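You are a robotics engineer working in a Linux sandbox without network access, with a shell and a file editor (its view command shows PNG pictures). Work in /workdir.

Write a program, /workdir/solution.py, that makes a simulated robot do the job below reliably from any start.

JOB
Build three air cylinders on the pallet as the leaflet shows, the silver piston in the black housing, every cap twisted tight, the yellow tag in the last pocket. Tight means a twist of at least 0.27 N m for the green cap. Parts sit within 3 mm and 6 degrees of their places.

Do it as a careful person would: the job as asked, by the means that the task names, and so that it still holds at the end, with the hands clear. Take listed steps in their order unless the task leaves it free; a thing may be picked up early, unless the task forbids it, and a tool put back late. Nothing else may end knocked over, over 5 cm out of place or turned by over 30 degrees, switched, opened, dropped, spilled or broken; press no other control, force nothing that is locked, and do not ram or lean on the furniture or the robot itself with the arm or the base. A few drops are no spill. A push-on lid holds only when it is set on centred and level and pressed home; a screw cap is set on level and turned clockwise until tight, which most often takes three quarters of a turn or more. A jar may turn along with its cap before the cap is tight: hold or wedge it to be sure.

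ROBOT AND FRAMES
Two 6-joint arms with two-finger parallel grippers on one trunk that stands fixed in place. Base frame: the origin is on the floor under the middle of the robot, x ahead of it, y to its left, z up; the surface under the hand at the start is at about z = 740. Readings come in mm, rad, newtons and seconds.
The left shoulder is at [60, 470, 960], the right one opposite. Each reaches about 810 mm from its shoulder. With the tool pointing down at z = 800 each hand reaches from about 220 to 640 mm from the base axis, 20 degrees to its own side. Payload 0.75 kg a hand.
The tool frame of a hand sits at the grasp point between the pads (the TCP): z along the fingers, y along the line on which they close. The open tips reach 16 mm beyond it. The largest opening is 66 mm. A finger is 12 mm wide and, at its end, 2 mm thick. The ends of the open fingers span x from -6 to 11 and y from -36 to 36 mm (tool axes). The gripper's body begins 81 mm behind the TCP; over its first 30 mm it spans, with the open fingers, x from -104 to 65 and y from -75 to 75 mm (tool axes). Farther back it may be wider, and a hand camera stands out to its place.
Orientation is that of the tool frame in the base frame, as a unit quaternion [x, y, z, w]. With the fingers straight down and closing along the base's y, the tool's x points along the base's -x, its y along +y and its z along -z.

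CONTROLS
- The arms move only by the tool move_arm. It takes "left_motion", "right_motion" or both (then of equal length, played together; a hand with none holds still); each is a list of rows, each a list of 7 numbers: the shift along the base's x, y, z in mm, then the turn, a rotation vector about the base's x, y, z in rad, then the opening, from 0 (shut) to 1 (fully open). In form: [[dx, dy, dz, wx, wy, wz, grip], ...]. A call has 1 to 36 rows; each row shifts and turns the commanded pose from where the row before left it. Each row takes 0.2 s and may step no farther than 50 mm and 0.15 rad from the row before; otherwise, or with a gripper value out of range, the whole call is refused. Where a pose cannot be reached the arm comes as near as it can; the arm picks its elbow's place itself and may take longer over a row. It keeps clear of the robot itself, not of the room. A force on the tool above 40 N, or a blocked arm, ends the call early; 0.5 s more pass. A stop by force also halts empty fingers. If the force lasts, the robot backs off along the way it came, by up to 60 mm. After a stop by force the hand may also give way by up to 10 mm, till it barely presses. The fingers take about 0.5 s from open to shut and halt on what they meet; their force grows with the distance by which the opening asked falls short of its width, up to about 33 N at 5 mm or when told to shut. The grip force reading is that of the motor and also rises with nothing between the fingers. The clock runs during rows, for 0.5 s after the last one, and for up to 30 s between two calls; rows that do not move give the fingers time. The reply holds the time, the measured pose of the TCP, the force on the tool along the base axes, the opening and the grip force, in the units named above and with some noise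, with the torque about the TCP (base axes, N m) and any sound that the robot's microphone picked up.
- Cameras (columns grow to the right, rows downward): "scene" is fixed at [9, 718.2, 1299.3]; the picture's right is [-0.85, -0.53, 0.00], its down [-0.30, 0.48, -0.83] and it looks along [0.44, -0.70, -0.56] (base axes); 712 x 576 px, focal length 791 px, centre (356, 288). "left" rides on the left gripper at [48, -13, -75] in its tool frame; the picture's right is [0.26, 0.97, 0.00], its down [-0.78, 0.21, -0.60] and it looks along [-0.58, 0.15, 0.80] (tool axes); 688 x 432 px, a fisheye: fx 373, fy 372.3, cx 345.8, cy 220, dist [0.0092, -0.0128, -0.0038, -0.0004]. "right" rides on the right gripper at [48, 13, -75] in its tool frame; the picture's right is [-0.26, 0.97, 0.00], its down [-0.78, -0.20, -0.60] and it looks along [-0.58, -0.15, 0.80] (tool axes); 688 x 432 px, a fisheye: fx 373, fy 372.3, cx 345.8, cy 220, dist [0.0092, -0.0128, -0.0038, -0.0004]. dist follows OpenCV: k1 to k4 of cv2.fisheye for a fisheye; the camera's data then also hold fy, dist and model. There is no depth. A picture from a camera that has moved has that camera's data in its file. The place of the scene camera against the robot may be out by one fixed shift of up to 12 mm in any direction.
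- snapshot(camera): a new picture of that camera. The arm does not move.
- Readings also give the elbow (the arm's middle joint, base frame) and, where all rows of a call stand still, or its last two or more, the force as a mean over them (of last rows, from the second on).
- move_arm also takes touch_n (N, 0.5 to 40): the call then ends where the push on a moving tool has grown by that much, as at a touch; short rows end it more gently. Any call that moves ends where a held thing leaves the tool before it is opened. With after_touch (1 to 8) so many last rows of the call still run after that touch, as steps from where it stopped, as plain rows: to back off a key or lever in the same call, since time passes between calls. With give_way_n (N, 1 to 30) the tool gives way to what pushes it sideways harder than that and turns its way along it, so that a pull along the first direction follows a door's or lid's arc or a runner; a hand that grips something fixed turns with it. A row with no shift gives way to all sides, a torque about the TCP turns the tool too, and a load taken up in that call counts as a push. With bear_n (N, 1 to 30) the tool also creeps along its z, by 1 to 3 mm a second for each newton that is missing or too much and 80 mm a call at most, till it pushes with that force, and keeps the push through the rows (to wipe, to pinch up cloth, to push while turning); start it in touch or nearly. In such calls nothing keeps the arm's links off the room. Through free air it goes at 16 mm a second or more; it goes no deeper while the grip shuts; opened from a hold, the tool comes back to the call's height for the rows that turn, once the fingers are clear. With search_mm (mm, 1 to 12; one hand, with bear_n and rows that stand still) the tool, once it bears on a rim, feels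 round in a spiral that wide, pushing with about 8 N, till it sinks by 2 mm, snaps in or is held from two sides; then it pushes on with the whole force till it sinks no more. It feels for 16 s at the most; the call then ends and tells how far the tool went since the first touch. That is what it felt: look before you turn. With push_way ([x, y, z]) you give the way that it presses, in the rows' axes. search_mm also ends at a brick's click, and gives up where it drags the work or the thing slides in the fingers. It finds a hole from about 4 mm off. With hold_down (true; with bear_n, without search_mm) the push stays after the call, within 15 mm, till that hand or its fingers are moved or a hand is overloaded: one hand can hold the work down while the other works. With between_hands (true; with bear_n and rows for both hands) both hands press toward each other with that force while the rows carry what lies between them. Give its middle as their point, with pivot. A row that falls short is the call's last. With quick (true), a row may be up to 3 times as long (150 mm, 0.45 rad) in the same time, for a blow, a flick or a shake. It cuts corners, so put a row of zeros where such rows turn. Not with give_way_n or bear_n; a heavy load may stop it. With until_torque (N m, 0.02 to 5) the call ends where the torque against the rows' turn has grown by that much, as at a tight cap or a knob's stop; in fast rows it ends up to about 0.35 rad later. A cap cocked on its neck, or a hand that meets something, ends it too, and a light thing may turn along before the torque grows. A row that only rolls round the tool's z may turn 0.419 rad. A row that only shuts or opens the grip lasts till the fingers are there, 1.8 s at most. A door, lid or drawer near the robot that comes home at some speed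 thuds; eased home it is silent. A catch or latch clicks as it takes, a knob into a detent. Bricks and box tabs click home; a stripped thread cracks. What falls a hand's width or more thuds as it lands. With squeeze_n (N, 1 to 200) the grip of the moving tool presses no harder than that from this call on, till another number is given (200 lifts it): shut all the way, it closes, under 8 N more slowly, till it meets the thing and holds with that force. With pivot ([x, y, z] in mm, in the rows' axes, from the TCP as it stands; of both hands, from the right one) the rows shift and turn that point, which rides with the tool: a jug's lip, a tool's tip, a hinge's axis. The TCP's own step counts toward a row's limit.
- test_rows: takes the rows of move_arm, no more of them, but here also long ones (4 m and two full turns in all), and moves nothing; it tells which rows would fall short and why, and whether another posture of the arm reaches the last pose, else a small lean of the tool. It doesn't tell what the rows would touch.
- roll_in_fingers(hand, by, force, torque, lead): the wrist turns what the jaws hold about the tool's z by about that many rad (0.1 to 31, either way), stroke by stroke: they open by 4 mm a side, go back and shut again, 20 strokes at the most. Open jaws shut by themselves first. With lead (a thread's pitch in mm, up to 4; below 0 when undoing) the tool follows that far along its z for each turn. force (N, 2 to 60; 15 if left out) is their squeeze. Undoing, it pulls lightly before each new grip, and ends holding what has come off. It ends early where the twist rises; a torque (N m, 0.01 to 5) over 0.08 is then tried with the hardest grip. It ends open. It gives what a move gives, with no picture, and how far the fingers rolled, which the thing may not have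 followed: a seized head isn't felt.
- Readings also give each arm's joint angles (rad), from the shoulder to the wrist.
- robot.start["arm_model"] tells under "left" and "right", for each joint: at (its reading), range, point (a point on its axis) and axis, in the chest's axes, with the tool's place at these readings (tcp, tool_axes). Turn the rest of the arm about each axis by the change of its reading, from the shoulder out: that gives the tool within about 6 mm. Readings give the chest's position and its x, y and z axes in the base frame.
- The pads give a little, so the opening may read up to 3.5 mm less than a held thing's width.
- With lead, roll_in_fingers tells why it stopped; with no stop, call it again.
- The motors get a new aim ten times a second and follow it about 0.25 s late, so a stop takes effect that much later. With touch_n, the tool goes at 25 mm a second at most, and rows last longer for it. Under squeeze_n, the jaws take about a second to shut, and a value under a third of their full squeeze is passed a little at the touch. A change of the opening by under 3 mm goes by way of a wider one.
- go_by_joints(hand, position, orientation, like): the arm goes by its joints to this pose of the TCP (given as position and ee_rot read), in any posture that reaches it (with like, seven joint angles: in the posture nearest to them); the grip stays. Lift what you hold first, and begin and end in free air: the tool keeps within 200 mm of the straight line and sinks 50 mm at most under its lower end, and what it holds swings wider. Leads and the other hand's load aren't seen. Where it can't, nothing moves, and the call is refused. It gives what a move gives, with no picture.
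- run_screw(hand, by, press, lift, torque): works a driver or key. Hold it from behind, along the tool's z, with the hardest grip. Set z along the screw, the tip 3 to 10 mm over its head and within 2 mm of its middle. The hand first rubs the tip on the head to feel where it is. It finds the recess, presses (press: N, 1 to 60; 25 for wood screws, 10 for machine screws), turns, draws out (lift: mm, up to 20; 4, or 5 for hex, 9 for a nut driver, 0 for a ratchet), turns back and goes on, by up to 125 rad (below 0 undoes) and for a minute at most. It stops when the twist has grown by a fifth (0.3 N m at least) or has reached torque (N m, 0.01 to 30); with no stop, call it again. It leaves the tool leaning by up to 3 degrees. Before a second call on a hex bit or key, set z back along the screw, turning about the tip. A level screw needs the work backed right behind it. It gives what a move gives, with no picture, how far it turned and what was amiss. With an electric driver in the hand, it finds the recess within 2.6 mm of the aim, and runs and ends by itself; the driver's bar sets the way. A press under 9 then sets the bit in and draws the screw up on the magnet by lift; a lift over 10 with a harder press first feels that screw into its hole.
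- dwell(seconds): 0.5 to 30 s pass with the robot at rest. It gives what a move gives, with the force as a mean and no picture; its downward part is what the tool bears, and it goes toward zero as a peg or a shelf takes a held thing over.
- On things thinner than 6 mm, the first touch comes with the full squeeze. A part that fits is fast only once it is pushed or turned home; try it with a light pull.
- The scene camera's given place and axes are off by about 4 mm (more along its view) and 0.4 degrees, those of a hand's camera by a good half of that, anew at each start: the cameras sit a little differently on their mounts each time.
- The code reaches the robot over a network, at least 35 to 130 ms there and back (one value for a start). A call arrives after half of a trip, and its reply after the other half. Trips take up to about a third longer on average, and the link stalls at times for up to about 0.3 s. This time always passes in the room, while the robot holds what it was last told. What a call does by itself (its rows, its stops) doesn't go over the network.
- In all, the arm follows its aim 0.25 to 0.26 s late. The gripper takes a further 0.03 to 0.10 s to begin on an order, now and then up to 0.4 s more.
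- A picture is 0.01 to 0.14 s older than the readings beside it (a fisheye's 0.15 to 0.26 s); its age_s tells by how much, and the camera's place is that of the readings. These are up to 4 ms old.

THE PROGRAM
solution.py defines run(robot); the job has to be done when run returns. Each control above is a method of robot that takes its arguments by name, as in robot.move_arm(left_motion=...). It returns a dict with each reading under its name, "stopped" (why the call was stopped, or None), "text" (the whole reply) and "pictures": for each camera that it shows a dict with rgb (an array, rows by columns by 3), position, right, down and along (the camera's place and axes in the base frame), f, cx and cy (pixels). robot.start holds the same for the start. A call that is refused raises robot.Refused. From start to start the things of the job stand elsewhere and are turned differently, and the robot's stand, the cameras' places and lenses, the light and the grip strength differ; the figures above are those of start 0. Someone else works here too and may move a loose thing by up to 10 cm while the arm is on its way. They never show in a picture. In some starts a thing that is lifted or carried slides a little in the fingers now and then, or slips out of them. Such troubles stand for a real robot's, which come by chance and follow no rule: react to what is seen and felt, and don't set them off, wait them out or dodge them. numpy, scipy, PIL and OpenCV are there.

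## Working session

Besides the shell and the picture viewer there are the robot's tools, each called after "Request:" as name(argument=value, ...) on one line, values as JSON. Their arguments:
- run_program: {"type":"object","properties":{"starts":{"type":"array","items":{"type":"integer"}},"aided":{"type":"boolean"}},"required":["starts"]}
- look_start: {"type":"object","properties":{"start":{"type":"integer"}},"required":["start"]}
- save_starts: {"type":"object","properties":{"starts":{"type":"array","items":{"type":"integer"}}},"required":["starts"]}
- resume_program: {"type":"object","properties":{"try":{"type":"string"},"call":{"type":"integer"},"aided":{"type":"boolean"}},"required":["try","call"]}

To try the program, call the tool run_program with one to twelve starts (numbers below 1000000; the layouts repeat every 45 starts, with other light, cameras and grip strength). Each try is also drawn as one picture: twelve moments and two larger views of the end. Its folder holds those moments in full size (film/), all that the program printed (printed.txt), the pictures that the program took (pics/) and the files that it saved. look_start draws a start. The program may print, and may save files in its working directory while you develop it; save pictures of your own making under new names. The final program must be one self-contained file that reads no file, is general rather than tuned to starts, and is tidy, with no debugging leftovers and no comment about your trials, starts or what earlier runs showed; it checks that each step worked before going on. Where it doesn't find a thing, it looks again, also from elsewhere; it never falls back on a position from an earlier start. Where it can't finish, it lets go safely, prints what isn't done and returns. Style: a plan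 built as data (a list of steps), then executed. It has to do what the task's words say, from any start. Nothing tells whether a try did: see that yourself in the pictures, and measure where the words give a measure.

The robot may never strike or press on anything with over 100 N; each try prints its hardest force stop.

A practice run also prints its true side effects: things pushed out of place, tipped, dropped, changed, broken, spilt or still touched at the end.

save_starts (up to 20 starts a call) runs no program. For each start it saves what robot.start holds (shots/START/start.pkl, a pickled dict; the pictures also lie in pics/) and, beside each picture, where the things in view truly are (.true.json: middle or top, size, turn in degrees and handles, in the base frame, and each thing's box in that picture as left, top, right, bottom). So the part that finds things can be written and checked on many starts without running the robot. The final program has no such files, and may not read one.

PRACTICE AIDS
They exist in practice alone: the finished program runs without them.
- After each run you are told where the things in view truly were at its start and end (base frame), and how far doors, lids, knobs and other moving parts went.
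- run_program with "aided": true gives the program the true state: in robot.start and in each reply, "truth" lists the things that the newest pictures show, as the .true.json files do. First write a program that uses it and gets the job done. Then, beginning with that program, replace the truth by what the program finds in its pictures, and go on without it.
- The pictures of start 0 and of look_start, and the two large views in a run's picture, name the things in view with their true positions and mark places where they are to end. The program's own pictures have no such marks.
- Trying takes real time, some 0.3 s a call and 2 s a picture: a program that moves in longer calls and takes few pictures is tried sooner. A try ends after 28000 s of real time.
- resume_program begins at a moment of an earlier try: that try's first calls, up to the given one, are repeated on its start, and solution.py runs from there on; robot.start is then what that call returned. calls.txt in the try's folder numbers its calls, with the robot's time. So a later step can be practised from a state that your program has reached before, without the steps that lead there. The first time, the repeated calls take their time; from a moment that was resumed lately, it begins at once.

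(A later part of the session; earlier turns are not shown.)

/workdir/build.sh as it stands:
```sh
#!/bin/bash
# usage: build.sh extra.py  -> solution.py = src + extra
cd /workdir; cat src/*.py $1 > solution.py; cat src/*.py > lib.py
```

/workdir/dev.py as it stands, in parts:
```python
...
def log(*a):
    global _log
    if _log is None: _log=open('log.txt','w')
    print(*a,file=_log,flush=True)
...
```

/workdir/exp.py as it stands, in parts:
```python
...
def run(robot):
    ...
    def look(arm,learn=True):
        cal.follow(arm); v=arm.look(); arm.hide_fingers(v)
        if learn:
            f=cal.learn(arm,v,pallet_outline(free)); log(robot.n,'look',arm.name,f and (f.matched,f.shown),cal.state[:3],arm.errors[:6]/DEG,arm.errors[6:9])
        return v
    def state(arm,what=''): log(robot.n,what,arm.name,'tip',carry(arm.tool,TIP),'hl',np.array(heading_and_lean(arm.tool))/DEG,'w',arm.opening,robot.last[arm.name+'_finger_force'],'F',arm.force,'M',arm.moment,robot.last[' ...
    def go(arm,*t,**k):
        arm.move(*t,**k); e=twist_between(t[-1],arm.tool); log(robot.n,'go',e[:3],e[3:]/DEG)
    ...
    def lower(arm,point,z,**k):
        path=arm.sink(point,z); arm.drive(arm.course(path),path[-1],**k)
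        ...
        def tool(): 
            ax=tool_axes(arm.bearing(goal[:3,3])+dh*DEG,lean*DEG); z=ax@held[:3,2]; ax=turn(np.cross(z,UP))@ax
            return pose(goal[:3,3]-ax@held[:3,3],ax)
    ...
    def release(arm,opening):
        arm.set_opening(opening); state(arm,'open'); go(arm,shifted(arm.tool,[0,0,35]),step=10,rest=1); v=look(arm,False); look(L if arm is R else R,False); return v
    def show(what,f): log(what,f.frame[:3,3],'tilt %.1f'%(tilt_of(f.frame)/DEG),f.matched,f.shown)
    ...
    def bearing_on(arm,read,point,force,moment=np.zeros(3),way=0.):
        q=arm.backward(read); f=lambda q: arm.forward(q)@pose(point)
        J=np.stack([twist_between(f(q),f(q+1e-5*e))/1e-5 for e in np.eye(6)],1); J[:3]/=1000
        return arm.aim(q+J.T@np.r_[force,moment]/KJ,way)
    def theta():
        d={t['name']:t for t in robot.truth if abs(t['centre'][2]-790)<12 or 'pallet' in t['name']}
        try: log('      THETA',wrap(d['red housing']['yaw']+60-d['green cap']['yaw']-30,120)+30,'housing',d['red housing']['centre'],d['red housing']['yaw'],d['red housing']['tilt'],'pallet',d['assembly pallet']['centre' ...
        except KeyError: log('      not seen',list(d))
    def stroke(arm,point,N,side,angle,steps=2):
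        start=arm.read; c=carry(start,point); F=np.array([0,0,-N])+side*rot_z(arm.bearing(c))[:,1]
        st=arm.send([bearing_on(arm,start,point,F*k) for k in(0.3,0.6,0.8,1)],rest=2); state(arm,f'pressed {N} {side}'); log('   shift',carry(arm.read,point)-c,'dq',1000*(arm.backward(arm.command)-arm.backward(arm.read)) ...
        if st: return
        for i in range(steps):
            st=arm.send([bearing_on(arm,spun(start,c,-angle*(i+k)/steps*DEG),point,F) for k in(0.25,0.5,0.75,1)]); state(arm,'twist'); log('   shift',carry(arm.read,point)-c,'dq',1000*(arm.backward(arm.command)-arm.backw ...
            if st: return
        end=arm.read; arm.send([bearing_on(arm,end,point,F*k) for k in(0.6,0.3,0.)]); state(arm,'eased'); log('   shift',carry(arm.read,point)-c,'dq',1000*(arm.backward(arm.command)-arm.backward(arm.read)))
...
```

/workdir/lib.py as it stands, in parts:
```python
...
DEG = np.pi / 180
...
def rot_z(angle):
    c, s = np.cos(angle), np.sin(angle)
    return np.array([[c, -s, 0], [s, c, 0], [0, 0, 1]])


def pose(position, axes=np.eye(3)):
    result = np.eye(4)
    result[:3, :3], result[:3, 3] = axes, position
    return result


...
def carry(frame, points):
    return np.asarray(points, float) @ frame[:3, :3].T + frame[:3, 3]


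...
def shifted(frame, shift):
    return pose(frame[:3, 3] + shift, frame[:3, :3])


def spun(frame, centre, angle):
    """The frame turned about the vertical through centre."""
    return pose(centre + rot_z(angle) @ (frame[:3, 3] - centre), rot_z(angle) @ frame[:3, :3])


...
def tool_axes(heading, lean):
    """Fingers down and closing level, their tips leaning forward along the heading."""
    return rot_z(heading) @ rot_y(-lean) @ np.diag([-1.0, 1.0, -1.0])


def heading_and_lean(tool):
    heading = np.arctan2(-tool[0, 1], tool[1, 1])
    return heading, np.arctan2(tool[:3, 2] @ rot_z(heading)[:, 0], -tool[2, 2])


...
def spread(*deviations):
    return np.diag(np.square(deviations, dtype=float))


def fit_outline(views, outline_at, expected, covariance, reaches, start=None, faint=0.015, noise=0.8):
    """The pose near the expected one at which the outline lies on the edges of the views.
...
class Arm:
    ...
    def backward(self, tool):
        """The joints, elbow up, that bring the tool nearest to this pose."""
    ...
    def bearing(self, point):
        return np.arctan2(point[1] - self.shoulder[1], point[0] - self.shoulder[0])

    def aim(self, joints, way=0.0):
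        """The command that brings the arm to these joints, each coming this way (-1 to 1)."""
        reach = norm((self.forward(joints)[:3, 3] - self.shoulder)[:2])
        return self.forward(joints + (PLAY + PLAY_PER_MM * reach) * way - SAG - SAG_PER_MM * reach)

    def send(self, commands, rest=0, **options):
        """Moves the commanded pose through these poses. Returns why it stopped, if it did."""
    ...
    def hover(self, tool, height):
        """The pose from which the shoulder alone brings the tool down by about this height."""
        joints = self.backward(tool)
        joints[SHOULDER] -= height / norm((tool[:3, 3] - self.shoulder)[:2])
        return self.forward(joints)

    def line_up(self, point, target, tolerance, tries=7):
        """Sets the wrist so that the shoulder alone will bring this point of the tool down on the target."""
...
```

Request:
run_program(starts=[11,56,101,146,191,236], aided=true)

```text
start 11: the program ran to its end; ended at 149 s after 125 calls; force stops 1, the hardest at 40 N; side effects: none; picture: runs/016_start11/film.png
truly, at the start (base frame, mm): assembly pallet middle [430.0, 10.0, 757.0], turned -90.0 degrees; red housing middle [329.0, -8.0, 752.0], turned 13.0 degrees; black piston middle [387.0, -200.0, 750.0], turned 124.0 degrees; bronze spring middle [541.0, 112.0, 748.0], turned 105.0 degrees; black housing middle [229.0, -65.0, 752.0], turned -88.0 degrees; silver piston middle [456.0, -130.0, 764.0], turned 48.0 degrees; bronze spring middle [562.0, -35.0, 748.0], turned 103.0 degrees; silver housing middle [265.0, 58.0, 752.0], turned -74.0 degrees; black piston middle [525.0, -48.0, 750.0], turned -96.0 degrees; bronze spring middle [306.0, 112.0, 748.0], turned 174.0 degrees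; yellow data tag middle [253.0, 171.0, 749.0], turned -92.0 degrees; green cap middle [329.0, 176.0, 765.0], turned -86.0 degrees; green cap middle [401.0, 181.0, 765.0], turned -86.0 degrees; green cap middle [473.0, 187.0, 765.0], turned -86.0 degrees; cap holder middle [401.0, 181.0, 752.0], turned -86.0 degrees; red t-shirt middle [483.0, 368.0, 764.0]
truly, at the end (base frame, mm): assembly pallet middle [427.0, 6.0, 757.0], turned -90.0 degrees; red housing middle [462.0, 65.0, 783.0], turned -43.0 degrees; bronze spring middle [541.0, 112.0, 748.0], turned 105.0 degrees; black housing middle [229.0, -65.0, 752.0], turned -88.0 degrees; silver piston middle [456.0, -130.0, 764.0], turned 48.0 degrees; bronze spring middle [562.0, -35.0, 748.0], turned 103.0 degrees; silver housing middle [265.0, 58.0, 752.0], turned -74.0 degrees; black piston middle [525.0, -48.0, 750.0], turned -96.0 degrees; bronze spring middle [306.0, 112.0, 748.0], turned 174.0 degrees; yellow data tag middle [253.0, 171.0, 749.0], turned -92.0 degrees; green cap middle [462.0, 65.0, 796.0], turned -163.0 degrees; green cap middle [401.0, 181.0, 765.0], turned -86.0 degrees; green cap middle [473.0, 187.0, 765.0], turned -86.0 degrees; cap holder middle [401.0, 181.0, 752.0], turned -86.0 degrees; piston holder middle [406.0, -139.0, 750.0], turned -92.0 degrees; red t-shirt middle [483.0, 368.0, 764.0]

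start 56: the program ran to its end; ended at 147 s after 124 calls; force stops 0; side effects: none; picture: runs/016_start56/film.png
truly, at the start (base frame, mm): assembly pallet middle [430.0, 10.0, 757.0], turned -90.0 degrees; red housing middle [329.0, -8.0, 752.0], turned 13.0 degrees; black piston middle [387.0, -200.0, 750.0], turned 124.0 degrees; bronze spring middle [541.0, 112.0, 748.0], turned 105.0 degrees; black housing middle [229.0, -64.0, 752.0], turned -88.0 degrees; silver piston middle [456.0, -130.0, 764.0], turned 48.0 degrees; bronze spring middle [562.0, -35.0, 748.0], turned 103.0 degrees; silver housing middle [265.0, 58.0, 752.0], turned -74.0 degrees; black piston middle [525.0, -48.0, 750.0], turned -96.0 degrees; bronze spring middle [306.0, 112.0, 748.0], turned 174.0 degrees; yellow data tag middle [253.0, 171.0, 749.0], turned -92.0 degrees; green cap middle [329.0, 176.0, 765.0], turned -86.0 degrees; green cap middle [401.0, 181.0, 765.0], turned -86.0 degrees; green cap middle [473.0, 187.0, 765.0], turned -86.0 degrees; piston holder middle [406.0, -139.0, 750.0], turned -92.0 degrees; cap holder middle [401.0, 181.0, 752.0], turned -86.0 degrees
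truly, at the end (base frame, mm): assembly pallet middle [430.0, 10.0, 757.0], turned -90.0 degrees; red housing middle [465.0, 70.0, 783.0], turned -72.0 degrees; black piston middle [387.0, -200.0, 750.0], turned 124.0 degrees; bronze spring middle [541.0, 112.0, 748.0], turned 105.0 degrees; black housing middle [229.0, -64.0, 752.0], turned -88.0 degrees; silver piston middle [456.0, -130.0, 764.0], turned 48.0 degrees; bronze spring middle [562.0, -35.0, 748.0], turned 103.0 degrees; silver housing middle [265.0, 58.0, 752.0], turned -74.0 degrees; black piston middle [525.0, -48.0, 750.0], turned -96.0 degrees; bronze spring middle [306.0, 112.0, 748.0], turned 174.0 degrees; yellow data tag middle [253.0, 171.0, 749.0], turned -92.0 degrees; green cap middle [465.0, 70.0, 796.0], turned 168.0 degrees; green cap middle [400.0, 181.0, 765.0], turned -86.0 degrees; green cap middle [472.0, 187.0, 765.0], turned -86.0 degrees; cap holder middle [400.0, 181.0, 752.0], turned -86.0 degrees; piston holder middle [406.0, -139.0, 750.0], turned -92.0 degrees

start 101: the program ran to its end; ended at 163 s after 137 calls; force stops 0; side effects: none; picture: runs/016_start101/film.png
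truly, at the start (base frame, mm): assembly pallet middle [430.0, 10.0, 757.0], turned -90.0 degrees; red housing middle [329.0, -8.0, 752.0], turned 13.0 degrees; black piston middle [387.0, -200.0, 750.0], turned 124.0 degrees; bronze spring middle [541.0, 112.0, 748.0], turned 105.0 degrees; black housing middle [229.0, -65.0, 752.0], turned -88.0 degrees; silver piston middle [456.0, -130.0, 764.0], turned 48.0 degrees; bronze spring middle [562.0, -35.0, 748.0], turned 103.0 degrees; silver housing middle [265.0, 58.0, 752.0], turned -74.0 degrees; black piston middle [525.0, -48.0, 750.0], turned -96.0 degrees; bronze spring middle [306.0, 112.0, 748.0], turned 174.0 degrees; yellow data tag middle [253.0, 171.0, 749.0], turned -92.0 degrees; green cap middle [329.0, 176.0, 765.0], turned -86.0 degrees; green cap middle [401.0, 181.0, 765.0], turned -86.0 degrees; green cap middle [473.0, 187.0, 765.0], turned -86.0 degrees; piston holder middle [406.0, -139.0, 750.0], turned -92.0 degrees; cap holder middle [401.0, 181.0, 752.0], turned -86.0 degrees
truly, at the end (base frame, mm): assembly pallet middle [422.0, 6.0, 757.0], turned -95.0 degrees; red housing middle [463.0, 63.0, 783.0], turned -102.0 degrees; black piston middle [387.0, -200.0, 750.0], turned 124.0 degrees; bronze spring middle [541.0, 112.0, 748.0], turned 105.0 degrees; black housing middle [229.0, -65.0, 752.0], turned -88.0 degrees; bronze spring middle [562.0, -35.0, 748.0], turned 103.0 degrees; silver housing middle [265.0, 58.0, 752.0], turned -74.0 degrees; black piston middle [525.0, -48.0, 750.0], turned -96.0 degrees; bronze spring middle [306.0, 112.0, 748.0], turned 174.0 degrees; yellow data tag middle [253.0, 171.0, 749.0], turned -92.0 degrees; green cap middle [463.0, 63.0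, 796.0], turned -177.0 degrees; green cap middle [401.0, 181.0, 765.0], turned -86.0 degrees; green cap middle [473.0, 187.0, 765.0], turned -86.0 degrees; cap holder middle [401.0, 181.0, 752.0], turned -86.0 degrees; piston holder middle [406.0, -139.0, 750.0], turned -92.0 degrees; red t-shirt middle [483.0, 368.0, 764.0]

start 146: the program ran to its end; ended at 154 s after 133 calls; force stops 0; side effects: none; picture: runs/016_start146/film.png
truly, at the start (base frame, mm): assembly pallet middle [430.0, 10.0, 757.0], turned -90.0 degrees; red housing middle [329.0, -8.0, 752.0], turned 13.0 degrees; black piston middle [387.0, -200.0, 750.0], turned 124.0 degrees; bronze spring middle [541.0, 112.0, 748.0], turned 105.0 degrees; black housing middle [229.0, -64.0, 752.0], turned -88.0 degrees; silver piston middle [456.0, -130.0, 764.0], turned 48.0 degrees; bronze spring middle [562.0, -35.0, 748.0], turned 103.0 degrees; silver housing middle [265.0, 58.0, 752.0], turned -74.0 degrees; black piston middle [525.0, -48.0, 750.0], turned -96.0 degrees; bronze spring middle [306.0, 112.0, 748.0], turned 174.0 degrees; yellow data tag middle [253.0, 171.0, 749.0], turned -92.0 degrees; green cap middle [329.0, 176.0, 765.0], turned -86.0 degrees; green cap middle [401.0, 181.0, 765.0], turned -86.0 degrees; green cap middle [473.0, 187.0, 765.0], turned -86.0 degrees; piston holder middle [406.0, -139.0, 750.0], turned -92.0 degrees; cap holder middle [401.0, 181.0, 752.0], turned -86.0 degrees
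truly, at the end (base frame, mm): assembly pallet middle [430.0, 11.0, 757.0], turned -90.0 degrees; red housing middle [464.0, 71.0, 783.0], turned -87.0 degrees; black piston middle [387.0, -200.0, 750.0], turned 124.0 degrees; bronze spring middle [541.0, 112.0, 748.0], turned 105.0 degrees; black housing middle [229.0, -64.0, 752.0], turned -88.0 degrees; silver piston middle [456.0, -130.0, 764.0], turned 48.0 degrees; bronze spring middle [562.0, -35.0, 748.0], turned 103.0 degrees; silver housing middle [265.0, 58.0, 752.0], turned -74.0 degrees; black piston middle [525.0, -48.0, 750.0], turned -96.0 degrees; bronze spring middle [306.0, 112.0, 748.0], turned 174.0 degrees; yellow data tag middle [253.0, 171.0, 749.0], turned -92.0 degrees; green cap middle [464.0, 71.0, 796.0], turned 174.0 degrees; green cap middle [401.0, 181.0, 765.0], turned -86.0 degrees; green cap middle [473.0, 187.0, 765.0], turned -86.0 degrees; cap holder middle [401.0, 181.0, 752.0], turned -86.0 degrees; piston holder middle [406.0, -139.0, 750.0], turned -92.0 degrees

start 191: the program ran to its end; ended at 151 s after 127 calls; force stops 0; side effects: none; picture: runs/016_start191/film.png
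truly, at the start (base frame, mm): assembly pallet middle [430.0, 10.0, 757.0], turned -90.0 degrees; red housing middle [329.0, -8.0, 752.0], turned 13.0 degrees; black piston middle [387.0, -200.0, 750.0], turned 124.0 degrees; bronze spring middle [541.0, 112.0, 748.0], turned 105.0 degrees; black housing middle [229.0, -64.0, 752.0], turned -88.0 degrees; silver piston middle [456.0, -130.0, 764.0], turned 48.0 degrees; bronze spring middle [562.0, -35.0, 748.0], turned 103.0 degrees; silver housing middle [265.0, 58.0, 752.0], turned -74.0 degrees; black piston middle [525.0, -48.0, 750.0], turned -96.0 degrees; bronze spring middle [306.0, 112.0, 748.0], turned 174.0 degrees; yellow data tag middle [253.0, 171.0, 749.0], turned -92.0 degrees; green cap middle [329.0, 176.0, 765.0], turned -86.0 degrees; green cap middle [401.0, 181.0, 765.0], turned -86.0 degrees; green cap middle [473.0, 187.0, 765.0], turned -86.0 degrees; piston holder middle [406.0, -139.0, 750.0], turned -92.0 degrees; cap holder middle [401.0, 181.0, 752.0], turned -86.0 degrees
truly, at the end (base frame, mm): assembly pallet middle [430.0, 10.0, 757.0], turned -90.0 degrees; red housing middle [465.0, 70.0, 783.0], turned -68.0 degrees; black piston middle [387.0, -200.0, 750.0], turned 124.0 degrees; bronze spring middle [541.0, 112.0, 748.0], turned 105.0 degrees; black housing middle [229.0, -64.0, 752.0], turned -88.0 degrees; silver piston middle [456.0, -130.0, 764.0], turned 48.0 degrees; bronze spring middle [562.0, -35.0, 748.0], turned 103.0 degrees; silver housing middle [265.0, 58.0, 752.0], turned -74.0 degrees; black piston middle [525.0, -48.0, 750.0], turned -96.0 degrees; bronze spring middle [306.0, 112.0, 748.0], turned 174.0 degrees; yellow data tag middle [253.0,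 171.0, 749.0], turned -92.0 degrees; green cap middle [465.0, 70.0, 796.0], turned 167.0 degrees; green cap middle [401.0, 181.0, 765.0], turned -86.0 degrees; green cap middle [473.0, 187.0, 765.0], turned -86.0 degrees; cap holder middle [401.0, 181.0, 752.0], turned -86.0 degrees; piston holder middle [406.0, -139.0, 750.0], turned -92.0 degrees

start 236: the program ran to its end; ended at 157 s after 127 calls; force stops 1, the hardest at 40 N; side effects: none; picture: runs/016_start236/film.png
truly, at the start (base frame, mm): assembly pallet middle [430.0, 10.0, 757.0], turned -90.0 degrees; red housing middle [329.0, -8.0, 752.0], turned 13.0 degrees; black piston middle [387.0, -200.0, 750.0], turned 124.0 degrees; bronze spring middle [541.0, 112.0, 748.0], turned 105.0 degrees; black housing middle [229.0, -65.0, 752.0], turned -88.0 degrees; silver piston middle [456.0, -130.0, 764.0], turned 48.0 degrees; bronze spring middle [562.0, -35.0, 748.0], turned 103.0 degrees; silver housing middle [265.0, 58.0, 752.0], turned -74.0 degrees; black piston middle [525.0, -48.0, 750.0], turned -96.0 degrees; bronze spring middle [306.0, 112.0, 748.0], turned 174.0 degrees; yellow data tag middle [253.0, 171.0, 749.0], turned -92.0 degrees; green cap middle [329.0, 176.0, 765.0], turned -86.0 degrees; green cap middle [401.0, 181.0, 765.0], turned -86.0 degrees; green cap middle [473.0, 187.0, 765.0], turned -86.0 degrees; cap holder middle [401.0, 181.0, 752.0], turned -86.0 degrees; piston holder middle [406.0, -139.0, 750.0], turned -92.0 degrees
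truly, at the end (base frame, mm): assembly pallet middle [428.0, 7.0, 757.0], turned -91.0 degrees; red housing middle [463.0, 65.0, 783.0], turned -37.0 degrees; bronze spring middle [541.0, 112.0, 748.0], turned 105.0 degrees; black housing middle [229.0, -65.0, 752.0], turned -88.0 degrees; bronze spring middle [562.0, -35.0, 748.0], turned 103.0 degrees; silver housing middle [265.0, 58.0, 752.0], turned -74.0 degrees; black piston middle [525.0, -48.0, 750.0], turned -96.0 degrees; bronze spring middle [306.0, 112.0, 748.0], turned 174.0 degrees; yellow data tag middle [253.0, 171.0, 749.0], turned -92.0 degrees; green cap middle [463.0, 65.0, 796.0], turned -168.0 degrees; green cap middle [401.0, 181.0, 765.0], turned -86.0 degrees; green cap middle [473.0, 187.0, 765.0], turned -86.0 degrees; cap holder middle [401.0, 181.0, 752.0], turned -86.0 degrees; red t-shirt middle [483.0, 368.0, 764.0]; piston holder middle [406.0, -139.0, 750.0], turned -92.0 degrees; leaflet middle [740.0, 48.0, 873.0], turned -95.0 degrees
```

```bash
cd /workdir; for s in 11 56 101 146 191 236; do echo == $s; sed -n '/yaws/,$p' runs/016_start$s/log.txt | grep -a 'MODE\|pressed\|twist\|THETA\|error' | sed 's/left tip\|right tip\|None//g; s/  */ /g' | cut -c1-150 | awk '/THETA/{t=$0; next} {if(t!="")print "     " t; t=""; print} END{print t}' | grep -v '^[0-9]* twist.*XXX'; done
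```

```text
== 11
61 pressed 5 0 [465.25 68.93 799.16] hl [-9.4 0.37] w 38.5 32.8 F [ 5.5 -5. 3.6] M [ 0.22 -0.02 -0.03] 
62 twist [464.86 69.27 798.86] hl [-28.97 0.35] w 38.5 33.3 F [ 0.6 -0.1 3.3] M [ 0.06 -0.18 0.01] 
      THETA 13.0 housing [465.0, 69.0, 784.0] 22.0 1 pallet [430.0, 10.0, 757.0] -90.0
64 twist [465.07 69.3 799.16] hl [-49.09 0.31] w 38.5 32.3 F [ 0.8 -0.2 3. ] M [ 0.14 -0.08 0.01] 
      THETA 25.0 housing [465.0, 69.0, 783.0] 14.0 0 pallet [430.0, 10.0, 757.0] -90.0
MODE tips right 28 0
error [1.06 1.22 3.87]
79 pressed 16 0 [466.75 74.86 803.92] hl [68.27 28.17] w 31.2 0.1 F [ 8.1 11.3 15.2] M [-0.18 0.14 0.05] 
80 twist [468.49 73.69 804.1 ] hl [52.46 27.4 ] w 31.2 1.0 F [ 6.5 7.8 14.7] M [0.09 0.01 0.01] 
      THETA 39.0 housing [464.0, 68.0, 783.0] 13.0 0 pallet [430.0, 10.0, 757.0] -90.0
82 twist [469.77 71.83 803.76] hl [36.2 26.39] w 31.1 0.1 F [-3.5 -8.1 16.3] M [ 0.29 -0.01 0.11] 
      THETA 42.0 housing [465.0, 68.0, 783.0] 5.0 0 pallet [430.0, 10.0, 757.0] -90.0
error [0.87 0.16 1.08]
93 pressed 23 0 [467.28 73.93 803.6 ] hl [68.56 27.57] w 31.1 0.3 F [10.8 13.2 24. ] M [-0.04 0.33 0.03] 
94 twist [468.9 72.48 803.5 ] hl [53.04 26.76] w 31.1 0.1 F [-4.9 -6.5 22.9] M [ 0.22 -0.02 0.14] 
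      THETA 50.0 housing [464.0, 67.0, 783.0] -2.0 0 pallet [429.0, 9.0, 757.0] -90.0
96 twist [470.29 70.67 803.68] hl [36.9 25.64] w 31.1 0.0 F [ -5.8 -10.9 23.8] M [ 0.14 -0.08 0.2 ] 
      THETA 50.0 housing [464.0, 68.0, 783.0] -18.0 0 pallet [429.0, 9.0, 757.0] -90.0
error [0.61 1.09 1.62]
106 pressed 28 0 [465.9 73.04 803.68] hl [68.29 28.17] w 31.1 0.0 F [15.2 20.4 27.5] M [ 0.03 0.46 -0.01] 
107 twist [467.04 71.5 803.41] hl [52.82 27.35] w 31.1 0.0 F [ 9.7 12.7 30.2] M [-0.1 0.29 0.17] 
      THETA 57.0 housing [464.0, 67.0, 783.0] -25.0 0 pallet [429.0, 8.0, 757.0] -90.0
109 twist [467.88 69.04 803.57] hl [36.18 25.95] w 31.1 0.0 F [ -8.5 -15.4 27.7] M [ 0.2 -0.09 0.17] 
      THETA 57.0 housing [463.0, 66.0, 783.0] -42.0 0 pallet [428.0, 7.0, 757.0] -90.0
error [0.24 1.06 1.87]
121 pressed 32 0 [464.45 70.86 803.54] hl [68.57 27.48] w 31.1 0.1 F [-4. -3. 30.2] M [ 0.42 0.1 -0.09] 
122 twist [465.6 71.11 804.49] hl [62.95 27.26] w 31.1 0.1 F [0.8 1. 1.1] M [ 0. -0.06 -0.01] stopped in row 3 (right hand): the force on the tool pas
 THETA 60.0 housing [462.0, 65.0, 783.0] -43.0 0 pallet [427.0, 6.0, 757.0] -90.0
== 56
64 pressed 5 0 [464.97 68.77 798.19] hl [-8.7 -0.24] w 38.4 33.1 F [ 10.6 -10.7 7. ] M [0.29 0.27 0.05] 
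65 twist [464.92 69.72 798.3 ] hl [-27.89 -0.34] w 38.4 33.0 F [-1.7 2.4 4.2] M [-0.14 -0.09 0.05] 
      THETA 1.0 housing [465.0, 70.0, 783.0] 11.0 0 pallet [430.0, 10.0, 757.0] -90.0
67 twist [465.73 70.06 798.37] hl [-47.87 -0.11] w 38.4 32.7 F [ 9.8 -9. 7.6] M [0.26 0.07 0.1 ] 
      THETA 2.0 housing [466.0, 70.0, 783.0] -8.0 0 pallet [430.0, 10.0, 757.0] -90.0
MODE tips left 0 0
error [ 0.01 -0.19 1.7 ]
78 pressed 16 0 [466.56 69.12 801.75] hl [-29.53 0.02] w 31.7 0.1 F [ 3. -4. 14.9] M [0.1 0.21 0.01] 
79 twist [466.43 68.79 801.75] hl [-44.8 0.11] w 31.7 0.0 F [ 7.2 -7.7 17.7] M [0.28 0.24 0.07] 
      THETA 17.0 housing [466.0, 70.0, 783.0] -8.0 0 pallet [430.0, 10.0, 757.0] -90.0
81 twist [466.19 68.97 801.65] hl [-60.96 0.2 ] w 31.7 0.0 F [ 5.2 -5.7 16.9] M [0.21 0.19 0.07] 
      THETA 32.0 housing [466.0, 70.0, 783.0] -9.0 0 pallet [430.0, 10.0, 757.0] -90.0
error [ 0.23 -0.03 1.76]
92 pressed 23 0 [466.91 69.92 801.46] hl [-29.31 -0.09] w 31.7 0.2 F [-3.4 3.6 22.2] M [-0.04 0.01 -0.01] 
93 twist [466.69 69.77 801.44] hl [-43.92 0.1 ] w 31.7 0.2 F [-3.5 4.1 22.5] M [-0.06 -0.08 0.18] 
      THETA 45.0 housing [466.0, 70.0, 783.0] -11.0 0 pallet [430.0, 10.0, 757.0] -90.0
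95 twist [466.65 69.59 801.44] hl [-59.98 0.14] w 31.7 0.2 F [-0.1 -0.1 23.2] M [-0.02 -0.13 0.19] 
      THETA 47.0 housing [465.0, 70.0, 783.0] -25.0 0 pallet [430.0, 10.0, 757.0] -90.0
error [-0.02 -0.39 1.58]
104 pressed 28 0 [466.02 69.71 801.45] hl [-29.67 -0.06] w 31.7 0.0 F [ 1.4 -1.7 28.3] M [-0.08 -0.02 0.02] 
105 twist [465.79 69.27 801.55] hl [-43.92 0.1 ] w 31.7 0.1 F [-5.2 4.3 27.7] M [-0.01 -0.08 0.24] 
      THETA 53.0 housing [465.0, 70.0, 783.0] -34.0 0 pallet [430.0, 10.0, 757.0] -90.0
107 twist [465.75 69.24 801.23] hl [-59.62 0.29] w 31.7 0.1 F [ 0.8 -1. 30.2] M [-0.02 -0.07 0.2 ] 
      THETA 55.0 housing [466.0, 70.0, 783.0] -47.0 0 pallet [430.0, 10.0, 757.0] -90.0
error [ 0.38 -0.7 1.95]
117 pressed 32 0 [466.26 69.95 801.33] hl [-29.42 0.19] w 31.7 0.3 F [ 0.1 0.1 31.5] M [ 0.1 0. -0.03] 
118 twist [465.15 69.15 801.44] hl [-43.77 0.03] w 31.7 0.1 F [-9.3 9.1 30.7] M [-0.01 -0.17 0.2 ] 
      THETA 57.0 housing [464.0, 70.0, 783.0] -60.0 0 pallet [430.0, 10.0, 757.0] -90.0
120 twist [465.16 69.21 801.44] hl [-59.78 0.21] w 31.7 0.2 F [-11.1 10. 30.7] M [ 0.08 -0.24 0.22] 
 THETA 60.0 housing [465.0, 70.0, 783.0] -72.0 0 pallet [430.0, 10.0, 757.0] -90.0
== 101
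60 pressed 5 0 [463.63 69.95 799.59] hl [-8.78 0.28] w 38.4 20.7 F [10.7 -9.7 5.2] M [0.26 0.16 0.03] 
61 twist [463.61 70.61 800. ] hl [-28.43 0.19] w 38.4 20.7 F [-1.8 0.9 1.8] M [0.15 0.07 0. ] 
      THETA 5.0 housing [464.0, 70.0, 784.0] 15.0 1 pallet [430.0, 10.0, 757.0] -90.0
63 twist [463.81 70.6 799.91] hl [-48.28 0.16] w 38.4 21.3 F [-2.1 1.9 2.4] M [ 0.1 -0.03 0. ] 
      THETA 6.0 housing [465.0, 70.0, 783.0] -3.0 0 pallet [430.0, 10.0, 757.0] -90.0
MODE grip right 28 0
error [-0.51 -0.01 0.14]
77 pressed 16 0 [464.54 69.61 799.34] hl [68.4 27.5] w 38.3 21.0 F [-2.7 -2.3 14.9] M [0.27 0. 0. ] 
78 twist [464.06 69.9 798.61] hl [52.23 26.81] w 38.6 21.0 F [ 1.8 1. 16.3] M [0.39 0.05 0.12] 
      THETA 16.0 housing [464.0, 70.0, 783.0] -17.0 0 pallet [430.0, 10.0, 757.0] -90.0
80 twist [462.13 67.2 790.51] hl [35.95 25.13] w 39.1 21.0 F [-3.6 -7.7 12.1] M [ 0.37 -0.12 0.13] 
      THETA 18.0 housing [465.0, 69.0, 783.0] -31.0 0 pallet [430.0, 10.0, 757.0] -90.0
error [ 0.26 0.43 -0.36]
95 pressed 23 0 [461.96 61.89 780.74] hl [68.93 25.01] w 39.0 20.5 F [ 6.7 8.6 12.5] M [ 0.2 -0.06 -0.08] 
96 twist [459.66 60.7 778.75] hl [53.41 23.88] w 37.9 19.1 F [ 4.6 5.2 13.1] M [0.03 0.14 0.11] 
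      THETA 17.0 housing [465.0, 68.0, 783.0] -41.0 0 pallet [429.0, 9.0, 757.0] -90.0
98 twist [458.01 62.67 778.69] hl [37.85 22.71] w 37.9 19.2 F [-4. -7.8 16.1] M [ 0.23 -0.17 0.28] 
      THETA 17.0 housing [464.0, 67.0, 783.0] -56.0 0 pallet [429.0, 9.0, 757.0] -90.0
error [-0.13 0.53 1.07]
112 pressed 28 0 [462.84 64.55 794.64] hl [68.22 26.54] w 38.5 21.4 F [-1.4 -2.2 24.3] M [ 0.49 0.12 -0.08] 
113 twist [458.58 59.25 778.5 ] hl [54. 24.] w 36.2 21.2 F [ 4.5 6. 19.9] M [-0.06 0.03 0.3 ] 
      THETA 16.0 housing [465.0, 68.0, 783.0] -57.0 0 pallet [428.0, 9.0, 757.0] -91.0
115 twist [455.66 59.97 778.55] hl [37.94 22.98] w 36.2 21.2 F [ -5.7 -10.6 20.7] M [ 0.05 -0.21 0.37] 
      THETA 15.0 housing [465.0, 67.0, 783.0] -74.0 0 pallet [427.0, 9.0, 757.0] -92.0
error [-0.24 -0.72 -3.8 ]
129 pressed 32 0 [460.93 60.3 778.67] hl [68.56 25.05] w 38.7 20.9 F [ 7.8 10.9 24.7] M [0.17 0.45 0. ] 
130 twist [460.69 60.38 778.81] hl [53.51 24.56] w 38.6 21.2 F [12.5 15.6 23.5] M [0.17 0.13 0.32] 
      THETA 14.0 housing [464.0, 65.0, 783.0] -88.0 0 pallet [427.0, 8.0, 757.0] -92.0
132 twist [457.73 58.57 778.84] hl [37.84 22.84] w 38.8 21.0 F [ -6.5 -13.1 24.9] M [-0.05 -0.27 0.3 ] 
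 THETA 15.0 housing [463.0, 63.0, 783.0] -102.0 0 pallet [422.0, 6.0, 757.0] -95.0
== 146
58 pressed 5 0 [462.46 71.01 798.04] hl [-8.63 -0.63] w 38.8 23.1 F [ 3.4 -3.7 3.6] M [ 0. -0.02 -0.03] 
59 twist [463.18 70.68 798.13] hl [-28.05 -0.43] w 38.8 23.4 F [ 5.1 -3.9 3.4] M [ 0.06 -0.09 0. ] 
      THETA -1.0 housing [465.0, 70.0, 783.0] 10.0 0 pallet [430.0, 11.0, 757.0] -90.0
61 twist [464.29 71.76 797.99] hl [-47.98 -0.2 ] w 38.8 22.8 F [ 10.2 -10.6 7.7] M [0.32 0.1 0.06] 
      THETA 1.0 housing [465.0, 71.0, 783.0] -9.0 0 pallet [430.0, 11.0, 757.0] -90.0
MODE grip left 0 0
error [-0.16 -0.1 0.72]
74 pressed 16 0 [463.54 71.82 799.39] hl [-29.69 -0.09] w 38.4 23.3 F [-5.8 5.8 13.6] M [-0.12 -0.18 -0.02] 
75 twist [463.72 72.26 799.2 ] hl [-44.85 -0.18] w 38.4 22.5 F [ 5.2 -5.5 15.7] M [0.15 0.25 0.07] 
      THETA 14.0 housing [464.0, 71.0, 783.0] -5.0 0 pallet [430.0, 11.0, 757.0] -90.0
77 twist [463.71 72.54 799.19] hl [-61. 0.01] w 38.4 23.1 F [-1. 0.2 12.5] M [-0.08 -0.21 0.03] 
      THETA 30.0 housing [464.0, 71.0, 783.0] -5.0 0 pallet [430.0, 11.0, 757.0] -90.0
error [ 0.14 0.37 -2.73]
92 pressed 23 0 [463.67 72.28 792.97] hl [-29.22 -0.98] w 39.0 22.8 F [-5.5 4.7 19.6] M [-0.03 0.03 -0.01] 
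93 twist [462.64 72.24 791.57] hl [-43.97 -0.86] w 39.2 23.6 F [ 2.3 -1.7 18. ] M [0.12 0.25 0.17] 
      THETA 30.0 housing [464.0, 71.0, 783.0] -20.0 0 pallet [430.0, 11.0, 757.0] -90.0
95 twist [463. 72.33 791.06] hl [-60.08 -0.69] w 39.0 22.7 F [ 4.4 -4.3 20.1] M [0. 0.08 0.12] 
      THETA 30.0 housing [464.0, 71.0, 783.0] -36.0 0 pallet [430.0, 11.0, 757.0] -90.0
error [-0.17 0.13 -0.61]
109 pressed 28 0 [463.62 71.66 797.49] hl [-29.46 -0.23] w 38.7 22.7 F [-6.2 6. 24.9] M [-0.24 -0.09 0.03] 
110 twist [463.18 71.76 797.38] hl [-43.82 0.01] w 38.7 22.7 F [-6.5 5.3 24.1] M [-0.1 0. 0.25] 
      THETA 36.0 housing [464.0, 71.0, 783.0] -45.0 0 pallet [430.0, 11.0, 757.0] -90.0
112 twist [463.51 71.88 797.28] hl [-60.08 0.02] w 38.7 22.6 F [ 1.4 -1.7 27. ] M [ 0.25 -0.07 0.21] 
      THETA 38.0 housing [464.0, 71.0, 783.0] -59.0 0 pallet [430.0, 11.0, 757.0] -90.0
error [-0.05 0.76 0.2 ]
125 pressed 32 0 [464. 71.79 797.46] hl [-29.68 0.17] w 38.4 22.8 F [ 2. -2.8 25.5] M [ 0.09 0.14 -0.02] 
126 twist [463.38 71.47 797.57] hl [-43.71 0.01] w 38.4 22.5 F [-7.6 6.5 24.1] M [-0.11 -0.2 0.25] 
      THETA 39.0 housing [463.0, 71.0, 783.0] -71.0 0 pallet [430.0, 11.0, 757.0] -90.0
128 twist [463.69 71.46 797.35] hl [-59.76 0.53] w 38.6 23.1 F [ 11.8 -12.5 28.8] M [0.43 0.04 0.26] 
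 THETA 39.0 housing [464.0, 71.0, 783.0] -87.0 0 pallet [430.0, 11.0, 757.0] -90.0
== 191
61 pressed 5 0 [462.97 70.18 797.48] hl [-9.84 0.08] w 38.4 25.8 F [ 3.8 -2.1 2. ] M [ 0.02 0.02 -0.01] 
62 twist [463.18 71.17 797.48] hl [-29.42 -0.05] w 38.4 26.2 F [-1.8 2.4 0.3] M [ 0.05 -0.1 -0.02] 
      THETA 11.0 housing [465.0, 70.0, 783.0] 20.0 0 pallet [430.0, 10.0, 757.0] -90.0
64 twist [462.81 70.7 799.61] hl [-49.58 -0.09] w 38.4 25.4 F [-5.6 6.2 1.1] M [ 0. -0.07 0.01] 
      THETA 10.0 housing [464.0, 69.0, 783.0] -1.0 0 pallet [430.0, 10.0, 757.0] -90.0
MODE tips left 0 0
error [ 0.6 -0.69 1.42]
78 pressed 16 0 [465.11 69.78 801.32] hl [-29.64 0.56] w 31.6 0.1 F [ 5.8 -5.3 15. ] M [ 0.09 0.16 -0.01] 
79 twist [464.96 69.56 801.32] hl [-44.91 0.62] w 31.6 0.0 F [10. -9.8 13.9] M [0.23 0.16 0.08] 
      THETA 26.0 housing [464.0, 70.0, 783.0] -1.0 0 pallet [430.0, 10.0, 757.0] -90.0
81 twist [464.81 69.32 801.22] hl [-60.96 0.71] w 31.6 0.0 F [ 8.8 -9.7 14.6] M [0.27 0.19 0.03] 
      THETA 41.0 housing [464.0, 70.0, 783.0] -1.0 0 pallet [430.0, 10.0, 757.0] -90.0
error [0.17 0.06 0.83]
92 pressed 23 0 [464.96 69.95 800.85] hl [-29.64 0.28] w 31.6 0.0 F [ 7.3 -7.1 24.9] M [ 0.23 0.33 -0.03] 
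93 twist [465.05 70.01 801.06] hl [-44.4 0.26] w 31.6 0.1 F [ 0. -0.5 22.3] M [ 0.03 -0.1 0.16] 
      THETA 55.0 housing [464.0, 70.0, 783.0] -3.0 0 pallet [430.0, 10.0, 757.0] -90.0
95 twist [464.52 70.02 800.95] hl [-60.2 0.51] w 31.6 0.1 F [ 7.3 -8.6 23.7] M [0.29 0.21 0.2 ] 
      THETA 56.0 housing [464.0, 71.0, 783.0] -17.0 0 pallet [430.0, 10.0, 757.0] -90.0
error [ 0.18 -0.26 1.57]
106 pressed 28 0 [464.33 70.64 800.94] hl [-29.42 0.37] w 31.6 0.2 F [ 4. -4.6 26.8] M [0.26 0.15 0. ] 
107 twist [463.9 70.17 801.15] hl [-43.68 0.38] w 31.6 0.0 F [-5.1 4. 24.7] M [ 0.07 -0.09 0.22] 
      THETA 63.0 housing [464.0, 70.0, 783.0] -25.0 1 pallet [430.0, 10.0, 757.0] -90.0
109 twist [463.69 70.75 801.06] hl [-60.05 0.48] w 31.6 0.0 F [-6.6 6.3 24.8] M [ 0.04 -0.27 0.21] 
      THETA 63.0 housing [464.0, 71.0, 783.0] -39.0 0 pallet [430.0, 10.0, 757.0] -90.0
error [ 0.06 -0.2 0.88]
120 pressed 32 0 [464.53 70.22 800.94] hl [-29.28 0.37] w 31.6 0.1 F [-2.6 3.8 33. ] M [ 0.24 0.28 -0.01] 
121 twist [463.96 69.92 800.88] hl [-43.68 0.13] w 31.6 0.0 F [-9.2 9.3 31.5] M [-0.01 -0.06 0.23] 
      THETA 64.0 housing [464.0, 70.0, 783.0] -53.0 0 pallet [430.0, 10.0, 757.0] -90.0
123 twist [464.4 69.91 800.78] hl [-59.73 0.27] w 31.6 0.1 F [-1.6 2.4 34.4] M [ 0.24 -0.18 0.22] 
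 THETA 65.0 housing [465.0, 70.0, 783.0] -68.0 0 pallet [430.0, 10.0, 757.0] -90.0
== 236
61 pressed 5 0 [465.07 68.72 797.81] hl [-8.25 0.26] w 38.6 32.3 F [ 10.9 -10.2 6.7] M [ 0.16 0.12 -0.02] 
62 twist [465.91 69.2 797.79] hl [-27.77 0.37] w 38.6 32.3 F [ 10.5 -11.2 5.7] M [0.19 0.13 0.02] 
      THETA 2.0 housing [465.0, 70.0, 783.0] 12.0 0 pallet [430.0, 10.0, 757.0] -90.0
64 twist [465.49 69.05 798.06] hl [-47.8 0.53] w 38.6 31.6 F [ 12.1 -11.6 5.6] M [0.19 0.12 0.02] 
      THETA 1.0 housing [464.0, 69.0, 783.0] -6.0 0 pallet [430.0, 10.0, 757.0] -90.0
MODE tips right 28 0
error [0.78 0.43 1.9 ]
79 pressed 16 0 [467.23 74.05 805.04] hl [68.33 27.54] w 31.0 0.4 F [ 7.7 10.1 15.9] M [-0.13 0.28 -0.03] 
80 twist [468.76 73.09 804.69] hl [52.21 26.68] w 31.0 0.1 F [-0.7 -1.6 15. ] M [0.11 0.04 0.01] 
      THETA 16.0 housing [464.0, 68.0, 783.0] -7.0 0 pallet [430.0, 10.0, 757.0] -90.0
82 twist [470.31 71.77 804.78] hl [36.24 25.96] w 31.0 0.0 F [-4.9 -8.8 15.5] M [ 0.19 -0.14 0.04] 
      THETA 31.0 housing [465.0, 68.0, 783.0] -10.0 0 pallet [430.0, 10.0, 757.0] -90.0
error [0.54 0.41 2.01]
94 pressed 23 0 [467.37 73.37 804.6 ] hl [68.75 27.29] w 31.0 0.2 F [-9. -9.5 20.7] M [ 0.4 0.08 -0.05] 
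95 twist [468.9 72.41 804.47] hl [52.65 26.88] w 31.0 0.1 F [ 4.5 5.8 21.6] M [0.17 0.06 0.04] 
      THETA 47.0 housing [465.0, 68.0, 783.0] -10.0 0 pallet [430.0, 10.0, 757.0] -90.0
97 twist [469.64 70.05 804.55] hl [37.32 25.5 ] w 31.0 0.0 F [ -8.1 -14.9 23.2] M [ 0.24 -0.08 0.16] 
      THETA 60.0 housing [464.0, 67.0, 783.0] -12.0 0 pallet [429.0, 9.0, 757.0] -90.0
error [1.09 0.22 1.87]
108 pressed 28 0 [467.3 72.31 804.44] hl [67.97 28.17] w 31.0 0.0 F [ 7.1 9.6 27.6] M [0.06 0.45 0.04] 
109 twist [468.95 71.52 804.25] hl [52.79 27.48] w 31.0 0.1 F [10.5 12.2 30.5] M [0.06 0.1 0.18] 
      THETA 69.0 housing [464.0, 67.0, 783.0] -19.0 0 pallet [429.0, 9.0, 757.0] -90.0
111 twist [469.84 68.85 804.47] hl [36.05 26.23] w 31.0 0.2 F [ -8.7 -16.7 29.1] M [ 0.19 -0.16 0.19] 
      THETA 69.0 housing [464.0, 66.0, 783.0] -36.0 0 pallet [428.0, 8.0, 757.0] -90.0
error [1.34 1.69 2.78]
123 pressed 32 0 [467.22 71.94 804.39] hl [68.28 28.07] w 31.0 0.0 F [-0.2 0.1 31.3] M [ 0.51 0.07 -0.07] 
124 twist [467.05 72.79 807.84] hl [64.97 27.85] w 31.0 0.1 F [-12.6 -15.7 0.9] M [ 0.12 -0.18 -0.03] stopped in row 3 (right hand): the force on the 
 THETA 71.0 housing [463.0, 65.0, 783.0] -37.0 0 pallet [428.0, 7.0, 757.0] -91.0
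```

```bash
cd /workdir; cp exp.py exp16.py; python - <<'EOF'
s=open('exp16.py').read().replace('cap16','cap17')
head=s[:s.index("    def stroke(")]
tail='''    release(L,52); theta(); arm=L; c=goal[:3,3]+[0,0,4]
    def set_on(dh,off=0,opening=31.5):
        nonlocal c
        point=np.array([3.6+off,0,16.55]); ax=tool_axes(arm.bearing(c)+dh*DEG,0); arm.grip=opening/66
        go(arm,shifted(arm.tool,[0,0,max(0,810+16-arm.tool[2,3])]),pose(c+[0,0,25]-ax@point,ax),rest=1); v=look(arm,False)
        f=fit_outline([v],cap_outline,pose(c-[0,0,8]),spread(3,3,.3,.002,.002,.001),(14,9,6,4,3,2.5)); show('cap',f); c=f.frame[:3,3]+[0,0,8]
        go(arm,arm.hover(pose(c-ax@point,ax),6),step=8); log('line up',arm.line_up(point,c,0.7)); lower(arm,point,c[2]); log('error',carry(arm.tool,point)-c)
        return point
    def stroke(point,N,angle,side=(0,0),moment=(0,0),torque=None):
        start=arm.read; cc=carry(start,point); B=rot_z(heading_and_lean(start)[0]); W=lambda a: (rot_z(a)@B@[*side,-N],rot_z(a)@B@[*moment,0])
        log('STROKE',N,angle,side,moment,torque)
        st=arm.send([bearing_on(arm,start,point,W(0)[0]*k,W(0)[1]*k) for k in(0.4,0.8,1)],rest=1); state(arm,'pressed')
        if not st:
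            st=arm.send([bearing_on(arm,spun(start,cc,a),point,*W(a)) for a in -np.arange(4,angle+1,4)*DEG],**({'until_torque':torque} if torque else {})); state(arm,'twist'); log('   shift',carry(arm.read,point)-cc,'dq',1000*(arm.backward(arm.command)-arm.backward(arm.read)))
            if st: log(st)
            if st and 'measured one' not in st: arm.command=bearing_on(arm,arm.read,point,*W(0))
        look(arm,False); theta()
        end=arm.read; arm.send([arm.aim(arm.backward(end))])
        return st
    p=set_on(110)
    stroke(p,16,56); stroke(p,30,28); V=K%6
    if V==0:
        for t in(0.16,0.19,0.22,0.25,0.28): stroke(p,32,20,torque=t)
    if V==1:
        for s in(5,9,13): stroke(p,30,24,side=(0,s))
        stroke(p,30,24,side=(0,13),torque=0.27)
    if V==2:
        for s in(5,9,13): stroke(p,30,24,side=(-s,0))
        stroke(p,30,24,side=(-13,0),torque=0.27)
    if V==3:
        for off,op in((6,30),(10,24),(13,18)): p=set_on(20,off,op); stroke(p,30,28)
        stroke(p,30,24,torque=0.27)
    if V==4:
        p=set_on(60,9,25)
        for s in(-7,7,11): stroke(p,30,24,side=(0,s))
        stroke(p,30,24,side=(0,11),torque=0.27)
    if V==5:
        for m in(.15,.3,.45): stroke(p,30,24,moment=(m,0))
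        stroke(p,30,24,moment=(.45,0),torque=0.27)
    go(arm,shifted(arm.tool,[0,0,25]),step=10,rest=1); look(arm,False); theta()
'''
open('exp.py','w').write(head+tail)
EOF
./build.sh exp.py; python -c "import solution"
```

```text
(no output)
```

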